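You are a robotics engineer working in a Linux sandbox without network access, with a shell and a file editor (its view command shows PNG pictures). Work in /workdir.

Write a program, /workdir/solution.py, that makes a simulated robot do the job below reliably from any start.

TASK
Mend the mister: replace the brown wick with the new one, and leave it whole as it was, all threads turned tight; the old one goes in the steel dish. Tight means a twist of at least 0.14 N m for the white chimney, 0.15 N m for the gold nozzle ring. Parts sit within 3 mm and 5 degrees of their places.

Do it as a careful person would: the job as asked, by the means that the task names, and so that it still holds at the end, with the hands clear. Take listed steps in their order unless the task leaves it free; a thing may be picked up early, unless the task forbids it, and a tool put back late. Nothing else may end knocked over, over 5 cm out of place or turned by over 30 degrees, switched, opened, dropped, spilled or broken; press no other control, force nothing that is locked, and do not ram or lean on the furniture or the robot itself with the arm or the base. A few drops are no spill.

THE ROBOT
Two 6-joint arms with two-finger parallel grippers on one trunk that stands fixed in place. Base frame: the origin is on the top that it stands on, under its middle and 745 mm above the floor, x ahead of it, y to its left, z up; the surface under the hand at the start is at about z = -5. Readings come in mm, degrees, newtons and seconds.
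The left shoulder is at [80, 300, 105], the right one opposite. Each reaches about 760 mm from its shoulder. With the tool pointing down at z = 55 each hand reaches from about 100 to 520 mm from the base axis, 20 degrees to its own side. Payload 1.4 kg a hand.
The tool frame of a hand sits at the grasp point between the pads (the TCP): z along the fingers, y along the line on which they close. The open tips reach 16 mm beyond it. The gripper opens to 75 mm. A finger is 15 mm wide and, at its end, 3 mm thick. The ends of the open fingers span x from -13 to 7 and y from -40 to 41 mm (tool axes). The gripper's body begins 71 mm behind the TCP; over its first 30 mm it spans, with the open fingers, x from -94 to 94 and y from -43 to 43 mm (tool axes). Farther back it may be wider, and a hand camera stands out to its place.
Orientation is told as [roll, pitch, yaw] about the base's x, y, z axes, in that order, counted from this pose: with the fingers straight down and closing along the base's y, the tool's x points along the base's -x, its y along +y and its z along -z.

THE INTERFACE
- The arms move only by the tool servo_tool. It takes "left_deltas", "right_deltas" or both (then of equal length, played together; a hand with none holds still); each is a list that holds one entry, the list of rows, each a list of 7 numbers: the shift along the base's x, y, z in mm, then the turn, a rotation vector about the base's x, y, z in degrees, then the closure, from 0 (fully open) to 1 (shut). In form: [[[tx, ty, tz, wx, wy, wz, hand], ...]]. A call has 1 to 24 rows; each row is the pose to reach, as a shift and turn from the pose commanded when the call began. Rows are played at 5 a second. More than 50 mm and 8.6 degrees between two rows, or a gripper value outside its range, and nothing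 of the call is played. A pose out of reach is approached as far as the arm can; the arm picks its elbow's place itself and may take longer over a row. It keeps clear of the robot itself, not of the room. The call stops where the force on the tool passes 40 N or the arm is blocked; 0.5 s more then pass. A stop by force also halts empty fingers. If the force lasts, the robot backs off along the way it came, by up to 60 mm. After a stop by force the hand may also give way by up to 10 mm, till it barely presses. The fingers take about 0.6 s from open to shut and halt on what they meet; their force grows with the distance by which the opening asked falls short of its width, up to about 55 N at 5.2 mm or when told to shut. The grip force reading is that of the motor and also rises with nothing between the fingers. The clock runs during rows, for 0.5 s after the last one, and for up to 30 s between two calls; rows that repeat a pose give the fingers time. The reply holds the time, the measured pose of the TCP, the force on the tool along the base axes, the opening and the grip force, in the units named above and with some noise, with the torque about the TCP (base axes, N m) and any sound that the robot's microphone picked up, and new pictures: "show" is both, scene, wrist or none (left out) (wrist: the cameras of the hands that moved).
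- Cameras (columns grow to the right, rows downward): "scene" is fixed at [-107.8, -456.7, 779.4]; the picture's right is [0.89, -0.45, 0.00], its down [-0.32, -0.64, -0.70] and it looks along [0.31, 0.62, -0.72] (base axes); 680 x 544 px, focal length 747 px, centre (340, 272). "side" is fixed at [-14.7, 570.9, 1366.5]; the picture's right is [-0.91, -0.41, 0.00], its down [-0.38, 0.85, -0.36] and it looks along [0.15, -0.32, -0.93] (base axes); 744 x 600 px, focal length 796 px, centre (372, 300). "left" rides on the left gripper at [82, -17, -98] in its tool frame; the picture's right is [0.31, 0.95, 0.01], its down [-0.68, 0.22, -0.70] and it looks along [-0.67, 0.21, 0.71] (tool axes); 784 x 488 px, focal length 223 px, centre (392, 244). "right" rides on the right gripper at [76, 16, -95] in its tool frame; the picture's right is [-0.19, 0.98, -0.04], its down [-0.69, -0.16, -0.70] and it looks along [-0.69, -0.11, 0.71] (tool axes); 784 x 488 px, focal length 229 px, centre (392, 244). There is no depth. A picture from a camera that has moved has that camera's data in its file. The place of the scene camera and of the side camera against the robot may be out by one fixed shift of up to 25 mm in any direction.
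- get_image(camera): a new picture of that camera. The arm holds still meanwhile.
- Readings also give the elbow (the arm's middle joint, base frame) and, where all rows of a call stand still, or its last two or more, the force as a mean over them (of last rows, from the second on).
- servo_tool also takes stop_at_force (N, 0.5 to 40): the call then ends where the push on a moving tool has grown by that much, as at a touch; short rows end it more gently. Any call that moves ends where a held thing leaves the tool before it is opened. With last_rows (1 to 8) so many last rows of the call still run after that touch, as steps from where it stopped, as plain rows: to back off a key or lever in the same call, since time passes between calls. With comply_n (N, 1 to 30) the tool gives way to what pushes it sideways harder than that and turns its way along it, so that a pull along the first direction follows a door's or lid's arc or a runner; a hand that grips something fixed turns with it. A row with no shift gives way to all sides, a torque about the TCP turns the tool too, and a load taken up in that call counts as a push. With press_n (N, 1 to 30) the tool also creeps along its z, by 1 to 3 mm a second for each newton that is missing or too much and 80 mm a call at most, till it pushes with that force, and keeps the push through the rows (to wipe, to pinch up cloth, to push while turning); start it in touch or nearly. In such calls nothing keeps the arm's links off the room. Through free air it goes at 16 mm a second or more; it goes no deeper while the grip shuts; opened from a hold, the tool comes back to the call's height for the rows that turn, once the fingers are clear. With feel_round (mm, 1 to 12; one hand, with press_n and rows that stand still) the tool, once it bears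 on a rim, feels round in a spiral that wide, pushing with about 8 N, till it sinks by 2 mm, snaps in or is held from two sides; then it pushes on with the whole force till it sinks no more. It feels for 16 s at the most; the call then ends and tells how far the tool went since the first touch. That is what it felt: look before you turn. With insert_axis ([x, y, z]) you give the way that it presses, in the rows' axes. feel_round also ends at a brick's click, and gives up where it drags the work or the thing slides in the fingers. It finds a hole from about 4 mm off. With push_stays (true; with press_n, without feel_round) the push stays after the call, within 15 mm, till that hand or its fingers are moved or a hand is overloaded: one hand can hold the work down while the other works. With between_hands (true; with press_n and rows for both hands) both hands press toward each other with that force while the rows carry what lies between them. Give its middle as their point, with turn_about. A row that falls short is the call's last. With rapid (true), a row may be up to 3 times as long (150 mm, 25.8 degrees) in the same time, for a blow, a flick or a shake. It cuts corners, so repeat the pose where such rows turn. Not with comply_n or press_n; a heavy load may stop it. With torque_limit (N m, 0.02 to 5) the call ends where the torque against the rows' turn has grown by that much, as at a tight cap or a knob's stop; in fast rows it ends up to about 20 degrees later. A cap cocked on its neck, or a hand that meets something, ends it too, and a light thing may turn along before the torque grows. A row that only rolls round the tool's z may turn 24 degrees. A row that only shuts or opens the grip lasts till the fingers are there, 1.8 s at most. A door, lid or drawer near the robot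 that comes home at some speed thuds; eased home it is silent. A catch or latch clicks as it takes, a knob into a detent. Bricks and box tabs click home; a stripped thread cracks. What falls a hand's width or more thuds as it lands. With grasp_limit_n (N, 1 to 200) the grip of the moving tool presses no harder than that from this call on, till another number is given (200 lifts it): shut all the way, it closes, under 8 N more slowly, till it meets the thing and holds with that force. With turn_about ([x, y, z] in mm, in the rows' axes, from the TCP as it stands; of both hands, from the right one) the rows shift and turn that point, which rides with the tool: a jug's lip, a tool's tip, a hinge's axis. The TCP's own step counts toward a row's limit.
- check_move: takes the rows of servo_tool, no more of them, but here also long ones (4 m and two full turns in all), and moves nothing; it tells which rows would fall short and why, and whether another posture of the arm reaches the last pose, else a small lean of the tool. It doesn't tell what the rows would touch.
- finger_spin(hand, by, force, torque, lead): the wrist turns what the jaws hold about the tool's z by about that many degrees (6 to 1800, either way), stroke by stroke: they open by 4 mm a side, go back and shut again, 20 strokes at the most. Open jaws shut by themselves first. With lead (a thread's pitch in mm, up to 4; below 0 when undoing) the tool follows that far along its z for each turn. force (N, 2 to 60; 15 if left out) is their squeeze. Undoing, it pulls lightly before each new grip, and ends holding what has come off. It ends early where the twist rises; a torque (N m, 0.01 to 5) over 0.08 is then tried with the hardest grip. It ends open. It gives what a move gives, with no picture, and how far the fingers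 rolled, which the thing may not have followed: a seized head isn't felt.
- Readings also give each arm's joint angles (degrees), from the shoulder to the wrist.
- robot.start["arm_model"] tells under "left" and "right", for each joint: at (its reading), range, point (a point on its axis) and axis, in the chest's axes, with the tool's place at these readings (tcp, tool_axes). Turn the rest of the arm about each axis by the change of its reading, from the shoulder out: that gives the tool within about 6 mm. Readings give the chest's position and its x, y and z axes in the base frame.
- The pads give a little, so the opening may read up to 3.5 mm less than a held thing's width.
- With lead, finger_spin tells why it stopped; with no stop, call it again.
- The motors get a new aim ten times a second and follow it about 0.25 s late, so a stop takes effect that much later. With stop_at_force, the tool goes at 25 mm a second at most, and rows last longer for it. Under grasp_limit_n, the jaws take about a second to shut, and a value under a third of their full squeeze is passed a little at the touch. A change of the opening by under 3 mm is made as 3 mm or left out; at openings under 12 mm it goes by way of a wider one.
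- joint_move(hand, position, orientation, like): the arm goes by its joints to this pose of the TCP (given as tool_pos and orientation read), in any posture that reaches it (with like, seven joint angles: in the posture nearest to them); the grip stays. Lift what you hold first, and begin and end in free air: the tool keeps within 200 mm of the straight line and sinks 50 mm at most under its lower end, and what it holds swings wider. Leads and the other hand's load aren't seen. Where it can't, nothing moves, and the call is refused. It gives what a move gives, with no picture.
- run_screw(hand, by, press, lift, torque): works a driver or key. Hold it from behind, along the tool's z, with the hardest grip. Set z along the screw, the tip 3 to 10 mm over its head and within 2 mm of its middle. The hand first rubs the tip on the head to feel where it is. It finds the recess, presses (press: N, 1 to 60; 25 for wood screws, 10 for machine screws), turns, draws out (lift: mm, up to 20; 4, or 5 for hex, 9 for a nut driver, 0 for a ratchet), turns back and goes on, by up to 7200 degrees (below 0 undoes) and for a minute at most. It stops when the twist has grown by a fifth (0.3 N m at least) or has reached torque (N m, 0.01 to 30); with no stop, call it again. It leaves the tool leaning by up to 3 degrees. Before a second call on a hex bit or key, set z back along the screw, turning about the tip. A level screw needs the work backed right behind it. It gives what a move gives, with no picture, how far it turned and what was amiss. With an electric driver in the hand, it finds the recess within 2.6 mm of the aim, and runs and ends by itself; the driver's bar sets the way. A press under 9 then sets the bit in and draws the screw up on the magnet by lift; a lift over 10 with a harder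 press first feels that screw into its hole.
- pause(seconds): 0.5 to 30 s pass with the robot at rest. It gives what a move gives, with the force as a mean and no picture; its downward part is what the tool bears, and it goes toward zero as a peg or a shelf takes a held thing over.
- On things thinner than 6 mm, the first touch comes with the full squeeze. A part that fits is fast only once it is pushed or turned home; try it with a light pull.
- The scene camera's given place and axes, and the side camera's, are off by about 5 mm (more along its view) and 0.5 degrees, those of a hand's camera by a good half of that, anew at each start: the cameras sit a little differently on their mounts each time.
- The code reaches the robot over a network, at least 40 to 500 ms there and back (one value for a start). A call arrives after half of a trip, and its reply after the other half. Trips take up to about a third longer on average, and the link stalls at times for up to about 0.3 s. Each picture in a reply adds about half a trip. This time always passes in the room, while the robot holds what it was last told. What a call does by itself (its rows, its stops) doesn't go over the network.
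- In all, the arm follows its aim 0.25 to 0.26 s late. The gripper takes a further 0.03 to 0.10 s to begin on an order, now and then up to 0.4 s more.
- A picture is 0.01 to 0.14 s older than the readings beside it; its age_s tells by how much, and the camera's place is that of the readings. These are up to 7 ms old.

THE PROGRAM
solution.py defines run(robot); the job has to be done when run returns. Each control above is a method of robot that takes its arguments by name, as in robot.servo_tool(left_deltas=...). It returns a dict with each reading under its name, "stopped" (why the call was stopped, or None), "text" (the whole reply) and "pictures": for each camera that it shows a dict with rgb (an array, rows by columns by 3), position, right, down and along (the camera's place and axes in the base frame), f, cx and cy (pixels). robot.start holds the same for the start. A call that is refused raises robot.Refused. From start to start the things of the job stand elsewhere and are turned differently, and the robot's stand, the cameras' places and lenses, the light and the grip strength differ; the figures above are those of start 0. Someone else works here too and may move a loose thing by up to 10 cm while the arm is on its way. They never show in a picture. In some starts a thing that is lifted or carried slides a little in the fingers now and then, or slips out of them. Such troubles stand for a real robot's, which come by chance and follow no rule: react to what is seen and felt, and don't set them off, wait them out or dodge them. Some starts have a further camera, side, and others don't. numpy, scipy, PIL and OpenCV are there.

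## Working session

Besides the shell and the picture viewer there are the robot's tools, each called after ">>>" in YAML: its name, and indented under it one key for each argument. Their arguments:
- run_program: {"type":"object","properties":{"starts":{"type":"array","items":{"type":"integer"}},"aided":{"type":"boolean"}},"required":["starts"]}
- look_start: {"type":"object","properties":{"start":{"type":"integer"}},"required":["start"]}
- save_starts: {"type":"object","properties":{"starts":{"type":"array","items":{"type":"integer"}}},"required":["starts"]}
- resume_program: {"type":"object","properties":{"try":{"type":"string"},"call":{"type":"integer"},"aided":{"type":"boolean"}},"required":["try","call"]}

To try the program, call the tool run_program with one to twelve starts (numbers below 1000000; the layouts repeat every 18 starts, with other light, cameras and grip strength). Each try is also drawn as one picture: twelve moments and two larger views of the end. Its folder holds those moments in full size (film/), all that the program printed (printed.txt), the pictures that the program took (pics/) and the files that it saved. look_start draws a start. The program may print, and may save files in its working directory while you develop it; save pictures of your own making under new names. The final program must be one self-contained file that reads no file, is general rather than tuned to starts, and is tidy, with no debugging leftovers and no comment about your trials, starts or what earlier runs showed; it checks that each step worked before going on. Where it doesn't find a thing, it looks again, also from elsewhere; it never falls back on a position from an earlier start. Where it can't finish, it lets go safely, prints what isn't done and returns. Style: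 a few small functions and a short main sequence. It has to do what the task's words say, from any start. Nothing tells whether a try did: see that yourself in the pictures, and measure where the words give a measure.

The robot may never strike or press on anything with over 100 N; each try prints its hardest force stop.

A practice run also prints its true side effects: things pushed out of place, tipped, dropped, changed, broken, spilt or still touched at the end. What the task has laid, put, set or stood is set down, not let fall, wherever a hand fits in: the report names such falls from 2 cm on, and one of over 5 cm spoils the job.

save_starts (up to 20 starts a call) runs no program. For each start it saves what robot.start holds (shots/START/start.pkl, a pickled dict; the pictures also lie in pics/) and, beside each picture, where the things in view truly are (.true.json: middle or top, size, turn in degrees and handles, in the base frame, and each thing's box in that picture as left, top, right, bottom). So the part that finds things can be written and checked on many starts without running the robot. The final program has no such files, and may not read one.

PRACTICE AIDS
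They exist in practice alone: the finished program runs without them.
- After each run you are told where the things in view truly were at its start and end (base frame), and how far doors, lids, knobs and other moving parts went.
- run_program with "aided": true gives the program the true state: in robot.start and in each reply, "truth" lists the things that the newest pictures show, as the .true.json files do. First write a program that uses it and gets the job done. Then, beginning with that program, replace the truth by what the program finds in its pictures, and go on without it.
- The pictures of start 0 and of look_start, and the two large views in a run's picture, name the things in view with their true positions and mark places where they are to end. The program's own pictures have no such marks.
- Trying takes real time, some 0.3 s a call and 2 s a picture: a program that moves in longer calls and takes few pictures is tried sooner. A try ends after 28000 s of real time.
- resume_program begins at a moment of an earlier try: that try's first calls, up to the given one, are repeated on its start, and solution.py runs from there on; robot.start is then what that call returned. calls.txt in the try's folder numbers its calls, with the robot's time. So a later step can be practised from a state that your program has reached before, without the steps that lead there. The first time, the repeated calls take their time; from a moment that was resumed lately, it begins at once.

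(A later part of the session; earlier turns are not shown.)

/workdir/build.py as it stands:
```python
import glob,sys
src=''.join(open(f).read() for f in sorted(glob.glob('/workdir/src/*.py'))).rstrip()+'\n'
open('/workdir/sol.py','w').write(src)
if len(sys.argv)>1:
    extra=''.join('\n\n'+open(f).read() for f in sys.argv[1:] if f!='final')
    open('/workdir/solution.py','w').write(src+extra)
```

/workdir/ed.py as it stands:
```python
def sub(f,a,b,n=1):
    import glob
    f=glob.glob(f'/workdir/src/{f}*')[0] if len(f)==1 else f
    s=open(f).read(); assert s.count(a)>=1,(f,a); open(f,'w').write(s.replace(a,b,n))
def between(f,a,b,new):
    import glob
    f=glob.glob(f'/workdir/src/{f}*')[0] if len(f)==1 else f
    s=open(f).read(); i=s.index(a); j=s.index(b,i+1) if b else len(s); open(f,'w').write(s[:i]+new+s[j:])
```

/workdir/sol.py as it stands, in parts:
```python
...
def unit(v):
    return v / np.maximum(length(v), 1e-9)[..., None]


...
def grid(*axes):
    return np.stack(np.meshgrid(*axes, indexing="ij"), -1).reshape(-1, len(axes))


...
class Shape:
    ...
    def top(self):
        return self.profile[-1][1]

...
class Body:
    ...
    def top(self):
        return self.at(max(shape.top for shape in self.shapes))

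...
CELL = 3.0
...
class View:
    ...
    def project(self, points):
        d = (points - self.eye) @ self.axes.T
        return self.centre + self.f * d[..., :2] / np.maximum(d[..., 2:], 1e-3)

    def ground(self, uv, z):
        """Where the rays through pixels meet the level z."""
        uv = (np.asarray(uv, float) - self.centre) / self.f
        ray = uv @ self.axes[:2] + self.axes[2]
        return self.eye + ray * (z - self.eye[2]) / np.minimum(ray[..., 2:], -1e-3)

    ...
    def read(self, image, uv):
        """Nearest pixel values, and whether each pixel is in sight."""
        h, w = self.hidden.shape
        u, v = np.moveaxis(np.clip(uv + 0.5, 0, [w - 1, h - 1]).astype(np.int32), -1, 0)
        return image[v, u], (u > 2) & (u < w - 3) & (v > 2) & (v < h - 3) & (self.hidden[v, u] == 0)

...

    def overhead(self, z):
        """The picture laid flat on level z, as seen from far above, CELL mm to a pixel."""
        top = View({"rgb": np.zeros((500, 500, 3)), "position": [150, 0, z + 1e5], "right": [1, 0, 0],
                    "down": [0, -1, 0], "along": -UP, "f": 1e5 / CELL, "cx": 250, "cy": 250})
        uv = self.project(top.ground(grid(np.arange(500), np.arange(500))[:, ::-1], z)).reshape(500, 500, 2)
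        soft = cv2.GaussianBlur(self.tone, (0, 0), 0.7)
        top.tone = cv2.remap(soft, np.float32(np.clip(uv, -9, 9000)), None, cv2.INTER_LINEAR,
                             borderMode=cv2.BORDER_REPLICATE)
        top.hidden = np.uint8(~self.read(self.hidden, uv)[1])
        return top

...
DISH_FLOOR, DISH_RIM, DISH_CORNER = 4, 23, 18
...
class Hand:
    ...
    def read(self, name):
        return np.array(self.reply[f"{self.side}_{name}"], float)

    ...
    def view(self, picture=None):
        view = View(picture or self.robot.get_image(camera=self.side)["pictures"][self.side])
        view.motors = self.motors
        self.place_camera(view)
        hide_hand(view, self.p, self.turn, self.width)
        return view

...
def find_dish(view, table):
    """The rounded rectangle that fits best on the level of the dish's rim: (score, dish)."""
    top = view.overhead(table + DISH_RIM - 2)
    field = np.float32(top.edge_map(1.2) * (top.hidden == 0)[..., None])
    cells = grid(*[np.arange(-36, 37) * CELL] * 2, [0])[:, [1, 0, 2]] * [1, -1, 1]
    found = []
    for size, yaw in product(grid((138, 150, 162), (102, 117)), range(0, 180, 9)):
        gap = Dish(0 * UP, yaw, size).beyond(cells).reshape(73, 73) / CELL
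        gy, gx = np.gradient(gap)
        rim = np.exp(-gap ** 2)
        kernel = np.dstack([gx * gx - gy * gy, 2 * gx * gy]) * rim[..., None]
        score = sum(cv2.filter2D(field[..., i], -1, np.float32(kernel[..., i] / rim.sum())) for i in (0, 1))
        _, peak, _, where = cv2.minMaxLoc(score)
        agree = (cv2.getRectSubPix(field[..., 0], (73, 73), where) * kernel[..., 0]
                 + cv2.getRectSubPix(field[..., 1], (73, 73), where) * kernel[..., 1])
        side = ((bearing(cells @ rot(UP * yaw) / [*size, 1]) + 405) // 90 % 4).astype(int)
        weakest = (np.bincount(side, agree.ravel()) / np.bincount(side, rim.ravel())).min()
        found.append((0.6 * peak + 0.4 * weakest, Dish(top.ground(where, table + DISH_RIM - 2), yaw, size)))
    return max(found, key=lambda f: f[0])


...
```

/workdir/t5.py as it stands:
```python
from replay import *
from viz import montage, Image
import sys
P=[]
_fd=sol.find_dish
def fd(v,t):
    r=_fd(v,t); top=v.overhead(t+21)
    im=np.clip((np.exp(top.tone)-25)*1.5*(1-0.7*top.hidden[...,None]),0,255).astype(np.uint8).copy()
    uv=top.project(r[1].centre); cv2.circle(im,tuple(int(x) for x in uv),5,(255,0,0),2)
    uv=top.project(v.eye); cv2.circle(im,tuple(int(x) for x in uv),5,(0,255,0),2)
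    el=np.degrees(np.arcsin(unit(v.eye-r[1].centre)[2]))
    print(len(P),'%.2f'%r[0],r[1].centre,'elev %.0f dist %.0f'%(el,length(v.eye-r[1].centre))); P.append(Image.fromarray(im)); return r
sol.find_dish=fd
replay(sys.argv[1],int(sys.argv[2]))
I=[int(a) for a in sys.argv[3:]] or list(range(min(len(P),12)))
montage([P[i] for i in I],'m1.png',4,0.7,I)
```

View /workdir/m1.png

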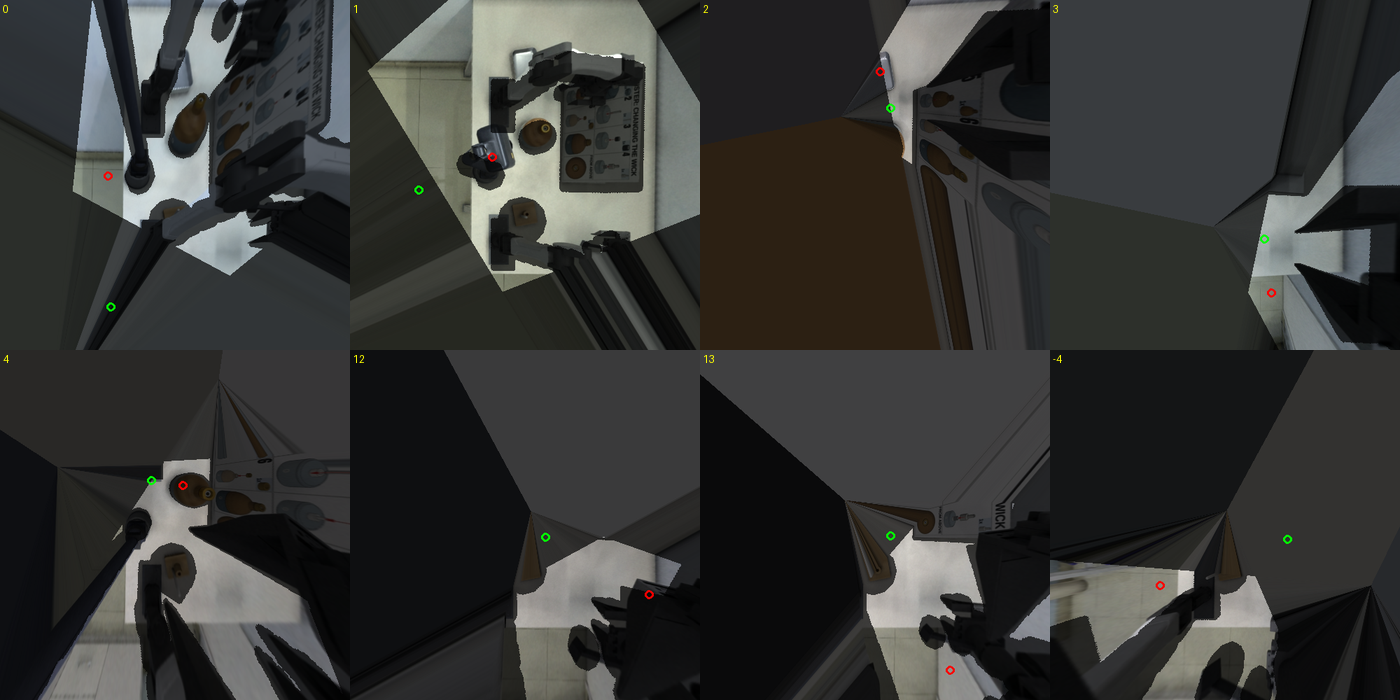

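```bash
cd /workdir && python3 - <<'E'
from ed import *
sub('c','''    def overhead(self, z):
        """The picture laid flat on level z, as seen from far above, CELL mm to a pixel."""''','''    def overhead(self, z, steep=0.0):
        """The picture laid flat on level z, CELL mm to a pixel. Rays that fall by less than `steep` are left out."""''')
sub('c','''        uv = self.project(top.ground(grid(np.arange(500), np.arange(500))[:, ::-1], z)).reshape(500, 500, 2)
        soft = cv2.GaussianBlur(self.tone, (0, 0), 0.7)
''','''        cells = top.ground(grid(np.arange(500), np.arange(500))[:, ::-1], z).reshape(500, 500, 3)
        uv, soft = self.project(cells), cv2.GaussianBlur(self.tone, (0, 0), 0.7)
''')
sub('c','''        top.hidden = np.uint8(~self.read(self.hidden, uv)[1])
''','''        top.hidden = np.uint8(~self.read(self.hidden, uv)[1] | (unit(self.eye - cells)[..., 2] < steep))
''')
sub('f','''    top = view.overhead(table + DISH_RIM - 2)
''','''    top = view.overhead(table + DISH_RIM - 2, 0.41)
''')
E
cat src/*.py | awk 'length>120'; python3 build.py; python3 t5.py 033_start75 83 0 1; ls dev_*.py
```

```text
0 0.22 [-136.5    -4.5    22.74] elev 51 dist 887
1 0.30 [10.5  76.5  22.74] elev 76 dist 1358
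2 0.19 [172.5  442.5   22.74] elev 51 dist 261
3 0.29 [ 349.5  -505.5    22.74] elev 42 dist 310
4 0.19 [184.5  169.5   22.74] elev 66 dist 330
5 0.24 [175.5  403.5   22.74] elev 33 dist 415
6 0.16 [ 187.5  -466.5    22.74] elev 24 dist 600
7 0.23 [628.5  -55.5   22.74] elev 28 dist 543
8 0.09 [103.5   52.5   22.74] elev 68 dist 263
9 0.17 [187.5  175.5   22.74] elev 72 dist 252
10 0.19 [589.5  748.5   22.74] elev 24 dist 877
halt at 32 same False
dev_balls.py
dev_bundle.py
dev_cal.py
dev_drop.py
dev_edges.py
dev_err.py
dev_find.py
dev_find2.py
dev_fingers.py
dev_lag.py
dev_lag2.py
dev_leaf.py
dev_list.py
dev_mask.py
dev_plan.py
dev_prof.py
dev_scale.py
dev_zoom.py
```

```bash
cd /workdir && python3 build.py final && rm -rf src_v6 && cp -r src src_v6 && cp solution.py solution_034.py && python3 -c "import solution" && grep -c "" solution.py && grep -n "truth\|pickle\|open(" solution.py | grep -v "hand.open\|def open"
```

```text
1984
```

>>> run_program:
  starts: [126,127,128,129,130,131]

```text
start 126: the program ran to its end; ended at 1082 s after 673 calls; force stops 0; side effects: none; picture: runs/034_start126/film.png
truly, at the start (base frame, mm): mister tank middle [179.0, 45.0, 25.0], turned -55.0 degrees; new wick middle [131.0, -126.0, 36.0], turned 101.0 degrees; wooden cover middle [179.0, 45.0, 76.0], turned -55.0 degrees; white chimney middle [179.0, 45.0, 83.0], turned -55.0 degrees; gold nozzle ring middle [179.0, 45.0, 119.0], turned -55.0 degrees; mist dish top [289.0, 498.0, -1.0], turned -84.0 degrees; mister leaflet middle [515.0, 155.0, 128.0], turned -93.0 degrees; steel dish middle [289.0, 498.0, 6.0], turned -84.0 degrees; wick stand middle [112.0, -118.0, 11.0], turned -109.0 degrees
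truly, at the end (base frame, mm): mister tank middle [175.0, 45.0, 25.0], turned -58.0 degrees; new wick middle [175.0, 45.0, 39.0], turned 114.0 degrees; wooden cover middle [175.0, 45.0, 76.0], turned -6.0 degrees; white chimney middle [175.0, 45.0, 83.0], turned -81.0 degrees; gold nozzle ring middle [175.0, 45.0, 119.0], turned -178.0 degrees; brown wick middle [306.0, 513.0, 4.0], turned -1.0 degrees; mist dish top [290.0, 500.0, -1.0], turned -84.0 degrees; mister leaflet middle [515.0, 155.0, 128.0], turned -93.0 degrees; wick stand middle [112.0, -118.0, 11.0], turned -109.0 degrees; steel dish middle [290.0, 500.0, 6.0], turned -84.0 degrees

start 127: the program ran to its end; ended at 1151 s after 678 calls; force stops 0; side effects: none; picture: runs/034_start127/film.png
truly, at the start (base frame, mm): mister tank middle [295.0, 314.0, 31.0], turned -177.0 degrees; new wick middle [-22.0, 198.0, 44.0], turned 163.0 degrees; wooden cover middle [295.0, 313.0, 89.0], turned -177.0 degrees; white chimney middle [295.0, 314.0, 97.0], turned -177.0 degrees; gold nozzle ring middle [295.0, 314.0, 138.0], turned -177.0 degrees; mist dish top [574.0, 295.0, 0.0], turned -151.0 degrees; mister leaflet middle [351.0, -59.0, 129.0], turned -151.0 degrees; steel dish middle [574.0, 295.0, 7.0], turned -151.0 degrees
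truly, at the end (base frame, mm): mister tank middle [293.0, 313.0, 31.0], turned -178.0 degrees; new wick middle [293.0, 313.0, 47.0], turned -19.0 degrees; wooden cover middle [294.0, 313.0, 89.0], turned -168.0 degrees; white chimney middle [293.0, 313.0, 97.0], turned 165.0 degrees; gold nozzle ring middle [293.0, 313.0, 138.0], turned -62.0 degrees; brown wick middle [576.0, 298.0, 6.0], turned 152.0 degrees; mist dish top [574.0, 295.0, 0.0], turned -151.0 degrees; mister leaflet middle [351.0, -59.0, 129.0], turned -151.0 degrees; steel dish middle [574.0, 295.0, 7.0], turned -151.0 degrees

start 128: the program ran to its end; ended at 1120 s after 684 calls; force stops 0; side effects: none; picture: runs/034_start128/film.png
truly, at the start (base frame, mm): mister tank middle [339.0, 163.0, 28.0], turned -130.0 degrees; new wick middle [207.0, 206.0, 39.0], turned -117.0 degrees; wooden cover middle [339.0, 163.0, 80.0], turned -130.0 degrees; white chimney middle [339.0, 163.0, 88.0], turned -130.0 degrees; gold nozzle ring middle [339.0, 163.0, 125.0], turned -130.0 degrees; mist dish top [746.0, 62.0, 0.0], turned 162.0 degrees; mister leaflet middle [459.0, -159.0, 129.0], turned 175.0 degrees; wick stand middle [180.0, 214.0, 12.0], turned -143.0 degrees; steel dish middle [746.0, 62.0, 7.0], turned 162.0 degrees
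truly, at the end (base frame, mm): mister tank middle [336.0, 161.0, 28.0], turned -132.0 degrees; new wick middle [336.0, 161.0, 42.0], turned -178.0 degrees; wooden cover middle [335.0, 161.0, 80.0], turned -162.0 degrees; white chimney middle [336.0, 161.0, 88.0], turned -97.0 degrees; gold nozzle ring middle [336.0, 161.0, 125.0], turned -29.0 degrees; brown wick middle [739.0, 55.0, 5.0], turned 41.0 degrees; mist dish top [747.0, 62.0, 0.0], turned 162.0 degrees; mister leaflet middle [459.0, -159.0, 129.0], turned 175.0 degrees; wick stand middle [180.0, 214.0, 12.0], turned -143.0 degrees

start 129: the program ran to its end; ended at 1143 s after 677 calls; force stops 0; side effects: none; picture: runs/034_start129/film.png
truly, at the start (base frame, mm): mister tank middle [202.0, 157.0, 32.0], turned -68.0 degrees; new wick middle [151.0, -194.0, 45.0], turned 158.0 degrees; wooden cover middle [202.0, 157.0, 90.0], turned -68.0 degrees; white chimney middle [202.0, 157.0, 98.0], turned -68.0 degrees; gold nozzle ring middle [202.0, 157.0, 139.0], turned -68.0 degrees; mist dish top [171.0, 442.0, 3.0], turned -81.0 degrees; mister leaflet middle [431.0, 157.0, 131.0], turned -92.0 degrees; steel dish middle [171.0, 442.0, 10.0], turned -81.0 degrees; wick stand middle [170.0, -186.0, 16.0], turned -79.0 degrees
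truly, at the end (base frame, mm): mister tank middle [201.0, 156.0, 32.0], turned -70.0 degrees; new wick middle [201.0, 156.0, 48.0], turned 121.0 degrees; wooden cover middle [202.0, 156.0, 90.0], turned -78.0 degrees; white chimney middle [201.0, 156.0, 98.0], turned 127.0 degrees; gold nozzle ring middle [201.0, 156.0, 139.0], turned 131.0 degrees; brown wick middle [175.0, 439.0, 8.0], turned -148.0 degrees; mist dish top [171.0, 443.0, 3.0], turned -81.0 degrees; wick stand middle [170.0, -186.0, 16.0], turned -79.0 degrees; mister leaflet middle [431.0, 157.0, 131.0], turned -92.0 degrees; steel dish middle [171.0, 443.0, 10.0], turned -81.0 degrees

start 130: the program ran to its end; ended at 1329 s after 700 calls; force stops 0; side effects: none; picture: runs/034_start130/film.png
truly, at the start (base frame, mm): mister tank middle [140.0, -49.0, 30.0], turned -86.0 degrees; new wick middle [213.0, -210.0, 43.0], turned -36.0 degrees; wooden cover middle [140.0, -49.0, 86.0], turned -86.0 degrees; white chimney middle [140.0, -49.0, 93.0], turned -86.0 degrees; gold nozzle ring middle [140.0, -49.0, 132.0], turned -86.0 degrees; mist dish top [184.0, 400.0, 2.0], turned -99.0 degrees; mister leaflet middle [487.0, 91.0, 130.0], turned -101.0 degrees; wick stand middle [198.0, -227.0, 15.0], turned -95.0 degrees; steel dish middle [184.0, 400.0, 8.0], turned -99.0 degrees
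truly, at the end (base frame, mm): mister tank middle [142.0, -54.0, 30.0], turned -94.0 degrees; new wick middle [142.0, -54.0, 46.0], turned 79.0 degrees; wooden cover middle [142.0, -53.0, 86.0], turned -124.0 degrees; white chimney middle [142.0, -54.0, 93.0], turned -156.0 degrees; gold nozzle ring middle [142.0, -54.0, 132.0], turned 166.0 degrees; brown wick middle [193.0, 401.0, 7.0], turned -160.0 degrees; mist dish top [184.0, 400.0, 2.0], turned -99.0 degrees; mister leaflet middle [487.0, 91.0, 130.0], turned -101.0 degrees; wick stand middle [198.0, -227.0, 15.0], turned -95.0 degrees; steel dish middle [184.0, 400.0, 8.0], turned -99.0 degrees

start 131: the program ran to its end; ended at 1059 s after 687 calls; force stops 0; side effects: none; picture: runs/034_start131/film.png
truly, at the start (base frame, mm): mister tank middle [375.0, 241.0, 31.0], turned 149.0 degrees; new wick middle [162.0, 167.0, 43.0], turned -164.0 degrees; wooden cover middle [375.0, 241.0, 84.0], turned 149.0 degrees; white chimney middle [375.0, 241.0, 91.0], turned 149.0 degrees; gold nozzle ring middle [375.0, 241.0, 129.0], turned 149.0 degrees; mist dish top [735.0, 180.0, 4.0], turned 171.0 degrees; mister leaflet middle [454.0, -116.0, 133.0], turned 174.0 degrees; wick stand middle [150.0, 150.0, 16.0], turned -160.0 degrees; steel dish middle [735.0, 180.0, 11.0], turned 171.0 degrees
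truly, at the end (base frame, mm): mister tank middle [373.0, 238.0, 31.0], turned 143.0 degrees; new wick middle [373.0, 238.0, 46.0], turned 171.0 degrees; wooden cover middle [372.0, 238.0, 84.0], turned 141.0 degrees; white chimney middle [373.0, 238.0, 91.0], turned 108.0 degrees; gold nozzle ring middle [373.0, 238.0, 129.0], turned 36.0 degrees; brown wick middle [724.0, 172.0, 9.0], turned -51.0 degrees; mist dish top [735.0, 180.0, 4.0], turned 171.0 degrees; mister leaflet middle [454.0, -116.0, 133.0], turned 174.0 degrees; wick stand middle [150.0, 150.0, 16.0], turned -160.0 degrees
```

```bash
cd /workdir && wc -c runs/034_*/printed.txt
```

```text
0 runs/034_start126/printed.txt
0 runs/034_start127/printed.txt
0 runs/034_start128/printed.txt
0 runs/034_start129/printed.txt
0 runs/034_start130/printed.txt
0 runs/034_start131/printed.txt
0 total
```

>>> run_program:
  starts: [132,133,134,135,136,137]

```text
start 132: the program ran to its end; ended at 1080 s after 679 calls; force stops 0; side effects: none; picture: runs/035_start132/film.png
truly, at the start (base frame, mm): mister tank middle [152.0, 42.0, 27.0], turned -130.0 degrees; new wick middle [36.0, -112.0, 39.0], turned -177.0 degrees; wooden cover middle [152.0, 42.0, 81.0], turned -130.0 degrees; white chimney middle [152.0, 42.0, 88.0], turned -130.0 degrees; gold nozzle ring middle [152.0, 42.0, 127.0], turned -130.0 degrees; mist dish top [249.0, 414.0, -2.0], turned -106.0 degrees; steel dish middle [249.0, 414.0, 5.0], turned -106.0 degrees; mister leaflet middle [472.0, 64.0, 127.0], turned -113.0 degrees; wick stand middle [50.0, -127.0, 11.0], turned -86.0 degrees
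truly, at the end (base frame, mm): mister tank middle [150.0, 42.0, 27.0], turned -132.0 degrees; new wick middle [150.0, 42.0, 42.0], turned 110.0 degrees; wooden cover middle [150.0, 42.0, 81.0], turned -132.0 degrees; white chimney middle [150.0, 42.0, 89.0], turned -162.0 degrees; gold nozzle ring middle [150.0, 42.0, 127.0], turned 49.0 degrees; brown wick middle [246.0, 416.0, 3.0], turned -166.0 degrees; mist dish top [249.0, 414.0, -2.0], turned -106.0 degrees; mister leaflet middle [472.0, 64.0, 127.0], turned -113.0 degrees; steel dish middle [249.0, 414.0, 5.0], turned -106.0 degrees

start 133: the program ran to its end; ended at 990 s after 676 calls; force stops 0; side effects: none; picture: runs/035_start133/film.png
truly, at the start (base frame, mm): mister tank middle [349.0, 330.0, 31.0], turned 177.0 degrees; new wick middle [137.0, 166.0, 43.0], turned -106.0 degrees; wooden cover middle [349.0, 330.0, 85.0], turned 177.0 degrees; white chimney middle [349.0, 330.0, 92.0], turned 177.0 degrees; gold nozzle ring middle [349.0, 330.0, 130.0], turned 177.0 degrees; mist dish top [647.0, 317.0, 3.0], turned -179.0 degrees; mister leaflet middle [479.0, -58.0, 132.0], turned -155.0 degrees; steel dish middle [647.0, 317.0, 10.0], turned -179.0 degrees; wick stand middle [132.0, 148.0, 15.0], turned -135.0 degrees
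truly, at the end (base frame, mm): mister tank middle [348.0, 328.0, 31.0], turned 174.0 degrees; new wick middle [348.0, 328.0, 46.0], turned -89.0 degrees; wooden cover middle [348.0, 328.0, 85.0], turned 177.0 degrees; white chimney middle [348.0, 328.0, 92.0], turned -172.0 degrees; gold nozzle ring middle [348.0, 328.0, 130.0], turned 129.0 degrees; brown wick middle [659.0, 318.0, 8.0], turned -36.0 degrees; mist dish top [647.0, 317.0, 3.0], turned -179.0 degrees; mister leaflet middle [479.0, -58.0, 132.0], turned -155.0 degrees; steel dish middle [647.0, 317.0, 10.0], turned -179.0 degrees; wick stand middle [132.0, 147.0, 15.0], turned -135.0 degrees

start 134: the program ran to its end; ended at 1183 s after 706 calls; force stops 0; side effects: none; picture: runs/035_start134/film.png
truly, at the start (base frame, mm): mister tank middle [112.0, 81.0, 28.0], turned -130.0 degrees; new wick middle [-39.0, -88.0, 39.0], turned 15.0 degrees; wooden cover middle [112.0, 81.0, 81.0], turned -130.0 degrees; white chimney middle [112.0, 81.0, 88.0], turned -130.0 degrees; gold nozzle ring middle [112.0, 81.0, 126.0], turned -130.0 degrees; mist dish top [211.0, 494.0, 0.0], turned -133.0 degrees; steel dish middle [211.0, 494.0, 7.0], turned -133.0 degrees; mister leaflet middle [314.0, 3.0, 129.0], turned -117.0 degrees; wick stand middle [-43.0, -111.0, 12.0], turned -106.0 degrees
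truly, at the end (base frame, mm): mister tank middle [113.0, 82.0, 28.0], turned -128.0 degrees; new wick middle [112.0, 83.0, 42.0], turned 11.0 degrees; wooden cover middle [112.0, 82.0, 81.0], turned -150.0 degrees; white chimney middle [113.0, 82.0, 88.0], turned -19.0 degrees; gold nozzle ring middle [113.0, 82.0, 126.0], turned 14.0 degrees; brown wick middle [221.0, 498.0, 5.0], turned -86.0 degrees; mist dish top [211.0, 494.0, 0.0], turned -133.0 degrees; mister leaflet middle [314.0, 3.0, 129.0], turned -117.0 degrees; steel dish middle [211.0, 494.0, 7.0], turned -133.0 degrees

start 135: the program ran to its end; ended at 1147 s after 679 calls; force stops 0; side effects: none; picture: runs/035_start135/film.png
truly, at the start (base frame, mm): mister tank middle [186.0, 173.0, 27.0], turned -41.0 degrees; new wick middle [103.0, -129.0, 40.0], turned -66.0 degrees; wooden cover middle [186.0, 173.0, 85.0], turned -41.0 degrees; white chimney middle [186.0, 173.0, 93.0], turned -41.0 degrees; gold nozzle ring middle [186.0, 173.0, 134.0], turned -41.0 degrees; mist dish top [214.0, 432.0, -3.0], turned -144.0 degrees; mister leaflet middle [485.0, 108.0, 125.0], turned -116.0 degrees; steel dish middle [214.0, 432.0, 4.0], turned -144.0 degrees; wick stand middle [121.0, -152.0, 10.0], turned -100.0 degrees
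truly, at the end (base frame, mm): mister tank middle [171.0, 171.0, 27.0], turned -26.0 degrees; new wick middle [171.0, 172.0, 43.0], turned 39.0 degrees; wooden cover middle [171.0, 172.0, 85.0], turned -91.0 degrees; white chimney middle [171.0, 171.0, 93.0], turned -110.0 degrees; gold nozzle ring middle [171.0, 171.0, 134.0], turned -131.0 degrees; brown wick middle [216.0, 428.0, 2.0], turned -177.0 degrees; mist dish top [214.0, 432.0, -3.0], turned -144.0 degrees; mister leaflet middle [485.0, 108.0, 125.0], turned -116.0 degrees; wick stand middle [121.0, -152.0, 10.0], turned -100.0 degrees; steel dish middle [214.0, 432.0, 4.0], turned -144.0 degrees

start 136: the simulator could not run this start; take another

start 137: the program ran to its end; ended at 1431 s after 953 calls; force stops 0; side effects: none; picture: runs/035_start137/film.png
truly, at the start (base frame, mm): mister tank middle [193.0, 202.0, 27.0], turned -145.0 degrees; new wick middle [26.0, 136.0, 39.0], turned -176.0 degrees; wooden cover middle [193.0, 202.0, 81.0], turned -145.0 degrees; white chimney middle [193.0, 202.0, 88.0], turned -145.0 degrees; gold nozzle ring middle [193.0, 202.0, 126.0], turned -145.0 degrees; mist dish top [628.0, 164.0, -1.0], turned -169.0 degrees; mister leaflet middle [376.0, -90.0, 128.0], turned -176.0 degrees; steel dish middle [628.0, 164.0, 6.0], turned -169.0 degrees; wick stand middle [11.0, 118.0, 12.0], turned -160.0 degrees
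truly, at the end (base frame, mm): mister tank middle [190.0, 199.0, 27.0], turned -150.0 degrees; new wick middle [190.0, 200.0, 42.0], turned 10.0 degrees; wooden cover middle [190.0, 199.0, 81.0], turned -152.0 degrees; white chimney middle [190.0, 199.0, 88.0], turned 40.0 degrees; gold nozzle ring middle [190.0, 199.0, 126.0], turned -8.0 degrees; brown wick middle [629.0, 139.0, 4.0], turned 93.0 degrees; mist dish top [630.0, 164.0, -1.0], turned -169.0 degrees; mister leaflet middle [376.0, -90.0, 128.0], turned -176.0 degrees; steel dish middle [630.0, 164.0, 6.0], turned -169.0 degrees
```

```bash
cd /workdir && wc -c runs/035_*/printed.txt; ls runs/035_start136 2>&1 | head; head -3 runs/035_start137/calls.txt | cut -c1-200; for s in runs/034_* runs/035_*; do echo $s $(grep -ci "left the tool" $s/calls.txt); done
```

```text
0 runs/035_start132/printed.txt
0 runs/035_start133/printed.txt
0 runs/035_start134/printed.txt
0 runs/035_start135/printed.txt
0 runs/035_start137/printed.txt
0 total
ls: cannot access 'runs/035_start136': No such file or directory
1 4.6 s servo_tool
2 7.7 s servo_tool
3 14.8 s check_move
runs/034_start126 0
runs/034_start127 0
runs/034_start128 0
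runs/034_start129 0
runs/034_start130 0
runs/034_start131 0
runs/035_start132 0
runs/035_start133 0
runs/035_start134 0
runs/035_start135 0
runs/035_start137 0
```

View /workdir/runs/035_start137/film.png

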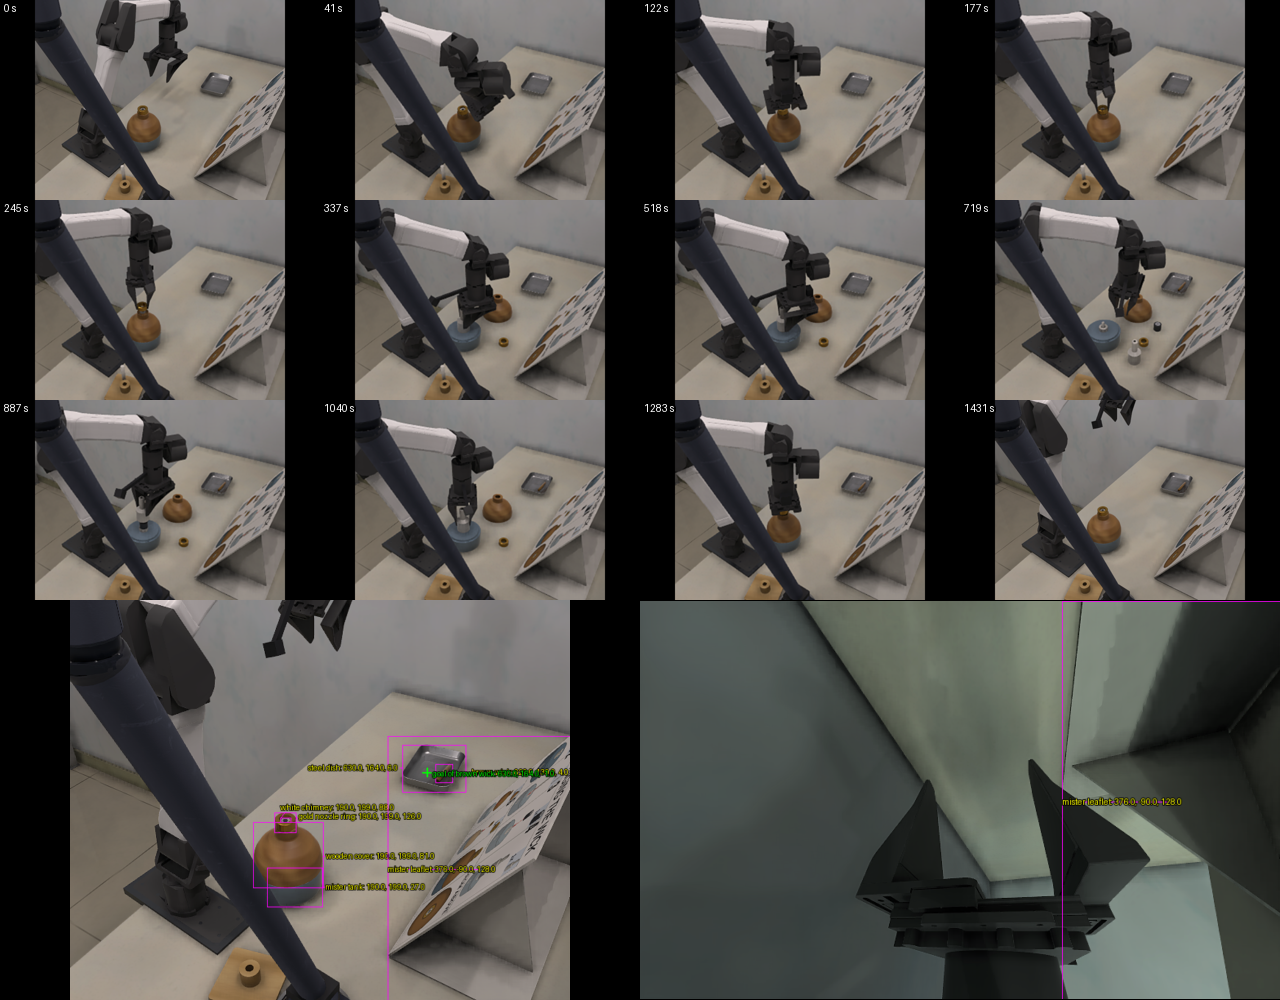

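>>> run_program:
  starts: [138,139,140,141,142,143,154]

```text
start 138: the program ran to its end; ended at 1051 s after 655 calls; force stops 0; side effects: none; picture: runs/036_start138/film.png
truly, at the start (base frame, mm): mister tank middle [145.0, 75.0, 30.0], turned -155.0 degrees; new wick middle [89.0, -102.0, 41.0], turned 114.0 degrees; wooden cover middle [145.0, 75.0, 82.0], turned -155.0 degrees; white chimney middle [145.0, 75.0, 89.0], turned -155.0 degrees; gold nozzle ring middle [145.0, 75.0, 126.0], turned -155.0 degrees; mist dish top [168.0, 553.0, 2.0], turned -57.0 degrees; mister leaflet middle [450.0, 201.0, 131.0], turned -97.0 degrees; steel dish middle [168.0, 553.0, 9.0], turned -57.0 degrees; wick stand middle [105.0, -120.0, 15.0], turned -81.0 degrees
truly, at the end (base frame, mm): mister tank middle [150.0, 78.0, 30.0], turned -156.0 degrees; new wick middle [150.0, 78.0, 44.0], turned 144.0 degrees; wooden cover middle [149.0, 78.0, 82.0], turned -176.0 degrees; white chimney middle [150.0, 78.0, 89.0], turned 63.0 degrees; gold nozzle ring middle [150.0, 78.0, 126.0], turned 136.0 degrees; brown wick middle [175.0, 573.0, 7.0], turned -164.0 degrees; mist dish top [167.0, 554.0, 2.0], turned -56.0 degrees; mister leaflet middle [450.0, 201.0, 131.0], turned -97.0 degrees; wick stand middle [105.0, -120.0, 15.0], turned -81.0 degrees; steel dish middle [167.0, 554.0, 9.0], turned -56.0 degrees

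start 139: the program ran to its end; ended at 1042 s after 647 calls; force stops 0; side effects: none; picture: runs/036_start139/film.png
truly, at the start (base frame, mm): mister tank middle [180.0, 86.0, 27.0], turned -54.0 degrees; new wick middle [145.0, -54.0, 39.0], turned -46.0 degrees; wooden cover middle [180.0, 86.0, 80.0], turned -54.0 degrees; white chimney middle [180.0, 86.0, 88.0], turned -54.0 degrees; gold nozzle ring middle [180.0, 86.0, 125.0], turned -54.0 degrees; mist dish top [144.0, 475.0, 0.0], turned -70.0 degrees; mister leaflet middle [447.0, 242.0, 129.0], turned -99.0 degrees; steel dish middle [144.0, 475.0, 6.0], turned -70.0 degrees; wick stand middle [166.0, -74.0, 12.0], turned -73.0 degrees
truly, at the end (base frame, mm): mister tank middle [177.0, 87.0, 27.0], turned -55.0 degrees; new wick middle [177.0, 87.0, 42.0], turned -19.0 degrees; wooden cover middle [177.0, 87.0, 80.0], turned -65.0 degrees; white chimney middle [177.0, 87.0, 88.0], turned -88.0 degrees; gold nozzle ring middle [177.0, 87.0, 125.0], turned -117.0 degrees; brown wick middle [139.0, 492.0, 5.0], turned -140.0 degrees; mist dish top [142.0, 477.0, 0.0], turned -69.0 degrees; mister leaflet middle [447.0, 242.0, 129.0], turned -99.0 degrees; wick stand middle [166.0, -74.0, 12.0], turned -73.0 degrees; steel dish middle [142.0, 477.0, 6.0], turned -69.0 degrees

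start 140: the program ran to its end; ended at 1196 s after 648 calls; force stops 0; side effects: none; picture: runs/036_start140/film.png
truly, at the start (base frame, mm): mister tank middle [220.0, -111.0, 24.0], turned -90.0 degrees; new wick middle [144.0, -484.0, 36.0], turned 102.0 degrees; wooden cover middle [220.0, -111.0, 77.0], turned -90.0 degrees; white chimney middle [220.0, -111.0, 85.0], turned -90.0 degrees; gold nozzle ring middle [220.0, -111.0, 123.0], turned -90.0 degrees; mist dish top [157.0, 130.0, -3.0], turned -78.0 degrees; mister leaflet middle [464.0, -226.0, 126.0], turned -85.0 degrees; wick stand middle [125.0, -478.0, 9.0], turned -74.0 degrees; steel dish middle [157.0, 130.0, 3.0], turned -78.0 degrees
truly, at the end (base frame, mm): mister tank middle [210.0, -128.0, 24.0], turned -95.0 degrees; new wick middle [210.0, -128.0, 39.0], turned -163.0 degrees; wooden cover middle [210.0, -128.0, 77.0], turned -20.0 degrees; white chimney middle [210.0, -128.0, 85.0], turned 72.0 degrees; gold nozzle ring middle [210.0, -128.0, 123.0], turned -107.0 degrees; brown wick middle [174.0, 150.0, 2.0], turned 55.0 degrees; mist dish top [156.0, 132.0, -3.0], turned -78.0 degrees; mister leaflet middle [464.0, -226.0, 126.0], turned -85.0 degrees; steel dish middle [156.0, 132.0, 3.0], turned -78.0 degrees; wick stand middle [125.0, -478.0, 9.0], turned -74.0 degrees

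start 141: the program ran to its end; ended at 1177 s after 729 calls; force stops 0; side effects: none; picture: runs/036_start141/film.png
truly, at the start (base frame, mm): mister tank middle [148.0, 77.0, 22.0], turned -60.0 degrees; new wick middle [127.0, -95.0, 34.0], turned 147.0 degrees; wooden cover middle [148.0, 77.0, 75.0], turned -60.0 degrees; white chimney middle [148.0, 77.0, 82.0], turned -60.0 degrees; gold nozzle ring middle [148.0, 77.0, 119.0], turned -60.0 degrees; mist dish top [280.0, 475.0, -6.0], turned -100.0 degrees; mister leaflet middle [526.0, 121.0, 123.0], turned -98.0 degrees; steel dish middle [280.0, 475.0, 1.0], turned -100.0 degrees; wick stand middle [147.0, -110.0, 7.0], turned -76.0 degrees
truly, at the end (base frame, mm): mister tank middle [140.0, 102.0, 22.0], turned -21.0 degrees; new wick middle [141.0, 102.0, 36.0], turned -159.0 degrees; wooden cover middle [140.0, 101.0, 75.0], turned -31.0 degrees; white chimney middle [140.0, 102.0, 82.0], turned 84.0 degrees; gold nozzle ring middle [140.0, 102.0, 119.0], turned -150.0 degrees; brown wick middle [269.0, 489.0, -1.0], turned -11.0 degrees; mist dish top [281.0, 477.0, -6.0], turned -100.0 degrees; mister leaflet middle [526.0, 121.0, 123.0], turned -98.0 degrees; wick stand middle [147.0, -110.0, 7.0], turned -76.0 degrees; steel dish middle [281.0, 477.0, 1.0], turned -100.0 degrees

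start 142: the program ran to its end; ended at 1186 s after 712 calls; force stops 0; side effects: none; picture: runs/036_start142/film.png
truly, at the start (base frame, mm): mister tank middle [163.0, 147.0, 28.0], turned -57.0 degrees; new wick middle [57.0, -114.0, 40.0], turned 45.0 degrees; wooden cover middle [163.0, 147.0, 84.0], turned -57.0 degrees; white chimney middle [163.0, 147.0, 92.0], turned -57.0 degrees; gold nozzle ring middle [163.0, 147.0, 132.0], turned -57.0 degrees; mist dish top [177.0, 518.0, -2.0], turned -90.0 degrees; mister leaflet middle [455.0, 118.0, 127.0], turned -98.0 degrees; steel dish middle [177.0, 518.0, 5.0], turned -90.0 degrees; wick stand middle [72.0, -127.0, 12.0], turned -94.0 degrees
truly, at the end (base frame, mm): mister tank middle [162.0, 146.0, 28.0], turned -61.0 degrees; new wick middle [163.0, 146.0, 44.0], turned -20.0 degrees; wooden cover middle [163.0, 146.0, 84.0], turned -66.0 degrees; white chimney middle [162.0, 146.0, 92.0], turned -151.0 degrees; gold nozzle ring middle [162.0, 146.0, 132.0], turned 96.0 degrees; brown wick middle [183.0, 530.0, 4.0], turned -158.0 degrees; mist dish top [177.0, 520.0, -2.0], turned -90.0 degrees; mister leaflet middle [455.0, 118.0, 127.0], turned -98.0 degrees; steel dish middle [177.0, 520.0, 5.0], turned -90.0 degrees

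start 143: the program ran to its end; ended at 1099 s after 686 calls; force stops 0; side effects: none; picture: runs/036_start143/film.png
truly, at the start (base frame, mm): mister tank middle [170.0, -44.0, 27.0], turned 74.0 degrees; new wick middle [52.0, 119.0, 40.0], turned 101.0 degrees; wooden cover middle [170.0, -44.0, 83.0], turned 74.0 degrees; white chimney middle [170.0, -44.0, 91.0], turned 74.0 degrees; gold nozzle ring middle [170.0, -44.0, 131.0], turned 74.0 degrees; mist dish top [192.0, -467.0, -2.0], turned 76.0 degrees; steel dish middle [192.0, -467.0, 5.0], turned 76.0 degrees; wick stand middle [52.0, 119.0, 11.0], turned 97.0 degrees
truly, at the end (base frame, mm): mister tank middle [173.0, -47.0, 27.0], turned 69.0 degrees; new wick middle [173.0, -47.0, 43.0], turned 168.0 degrees; black mist head middle [172.0, -47.0, 73.0], turned 65.0 degrees; wooden cover middle [173.0, -46.0, 83.0], turned -7.0 degrees; white chimney middle [173.0, -47.0, 91.0], turned -13.0 degrees; gold nozzle ring middle [173.0, -47.0, 131.0], turned 51.0 degrees; brown wick middle [172.0, -469.0, 3.0], turned -18.0 degrees; mist dish top [192.0, -467.0, -2.0], turned 76.0 degrees; steel dish middle [192.0, -467.0, 5.0], turned 76.0 degrees

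start 154: the simulator could not run this start; take another
```

```bash
cd /workdir && wc -c runs/036_*/printed.txt | tail -1
```

```text
0 total
```

>>> look_start:
  start: 136

```text
start 136: the simulator could not run this start; take another
```

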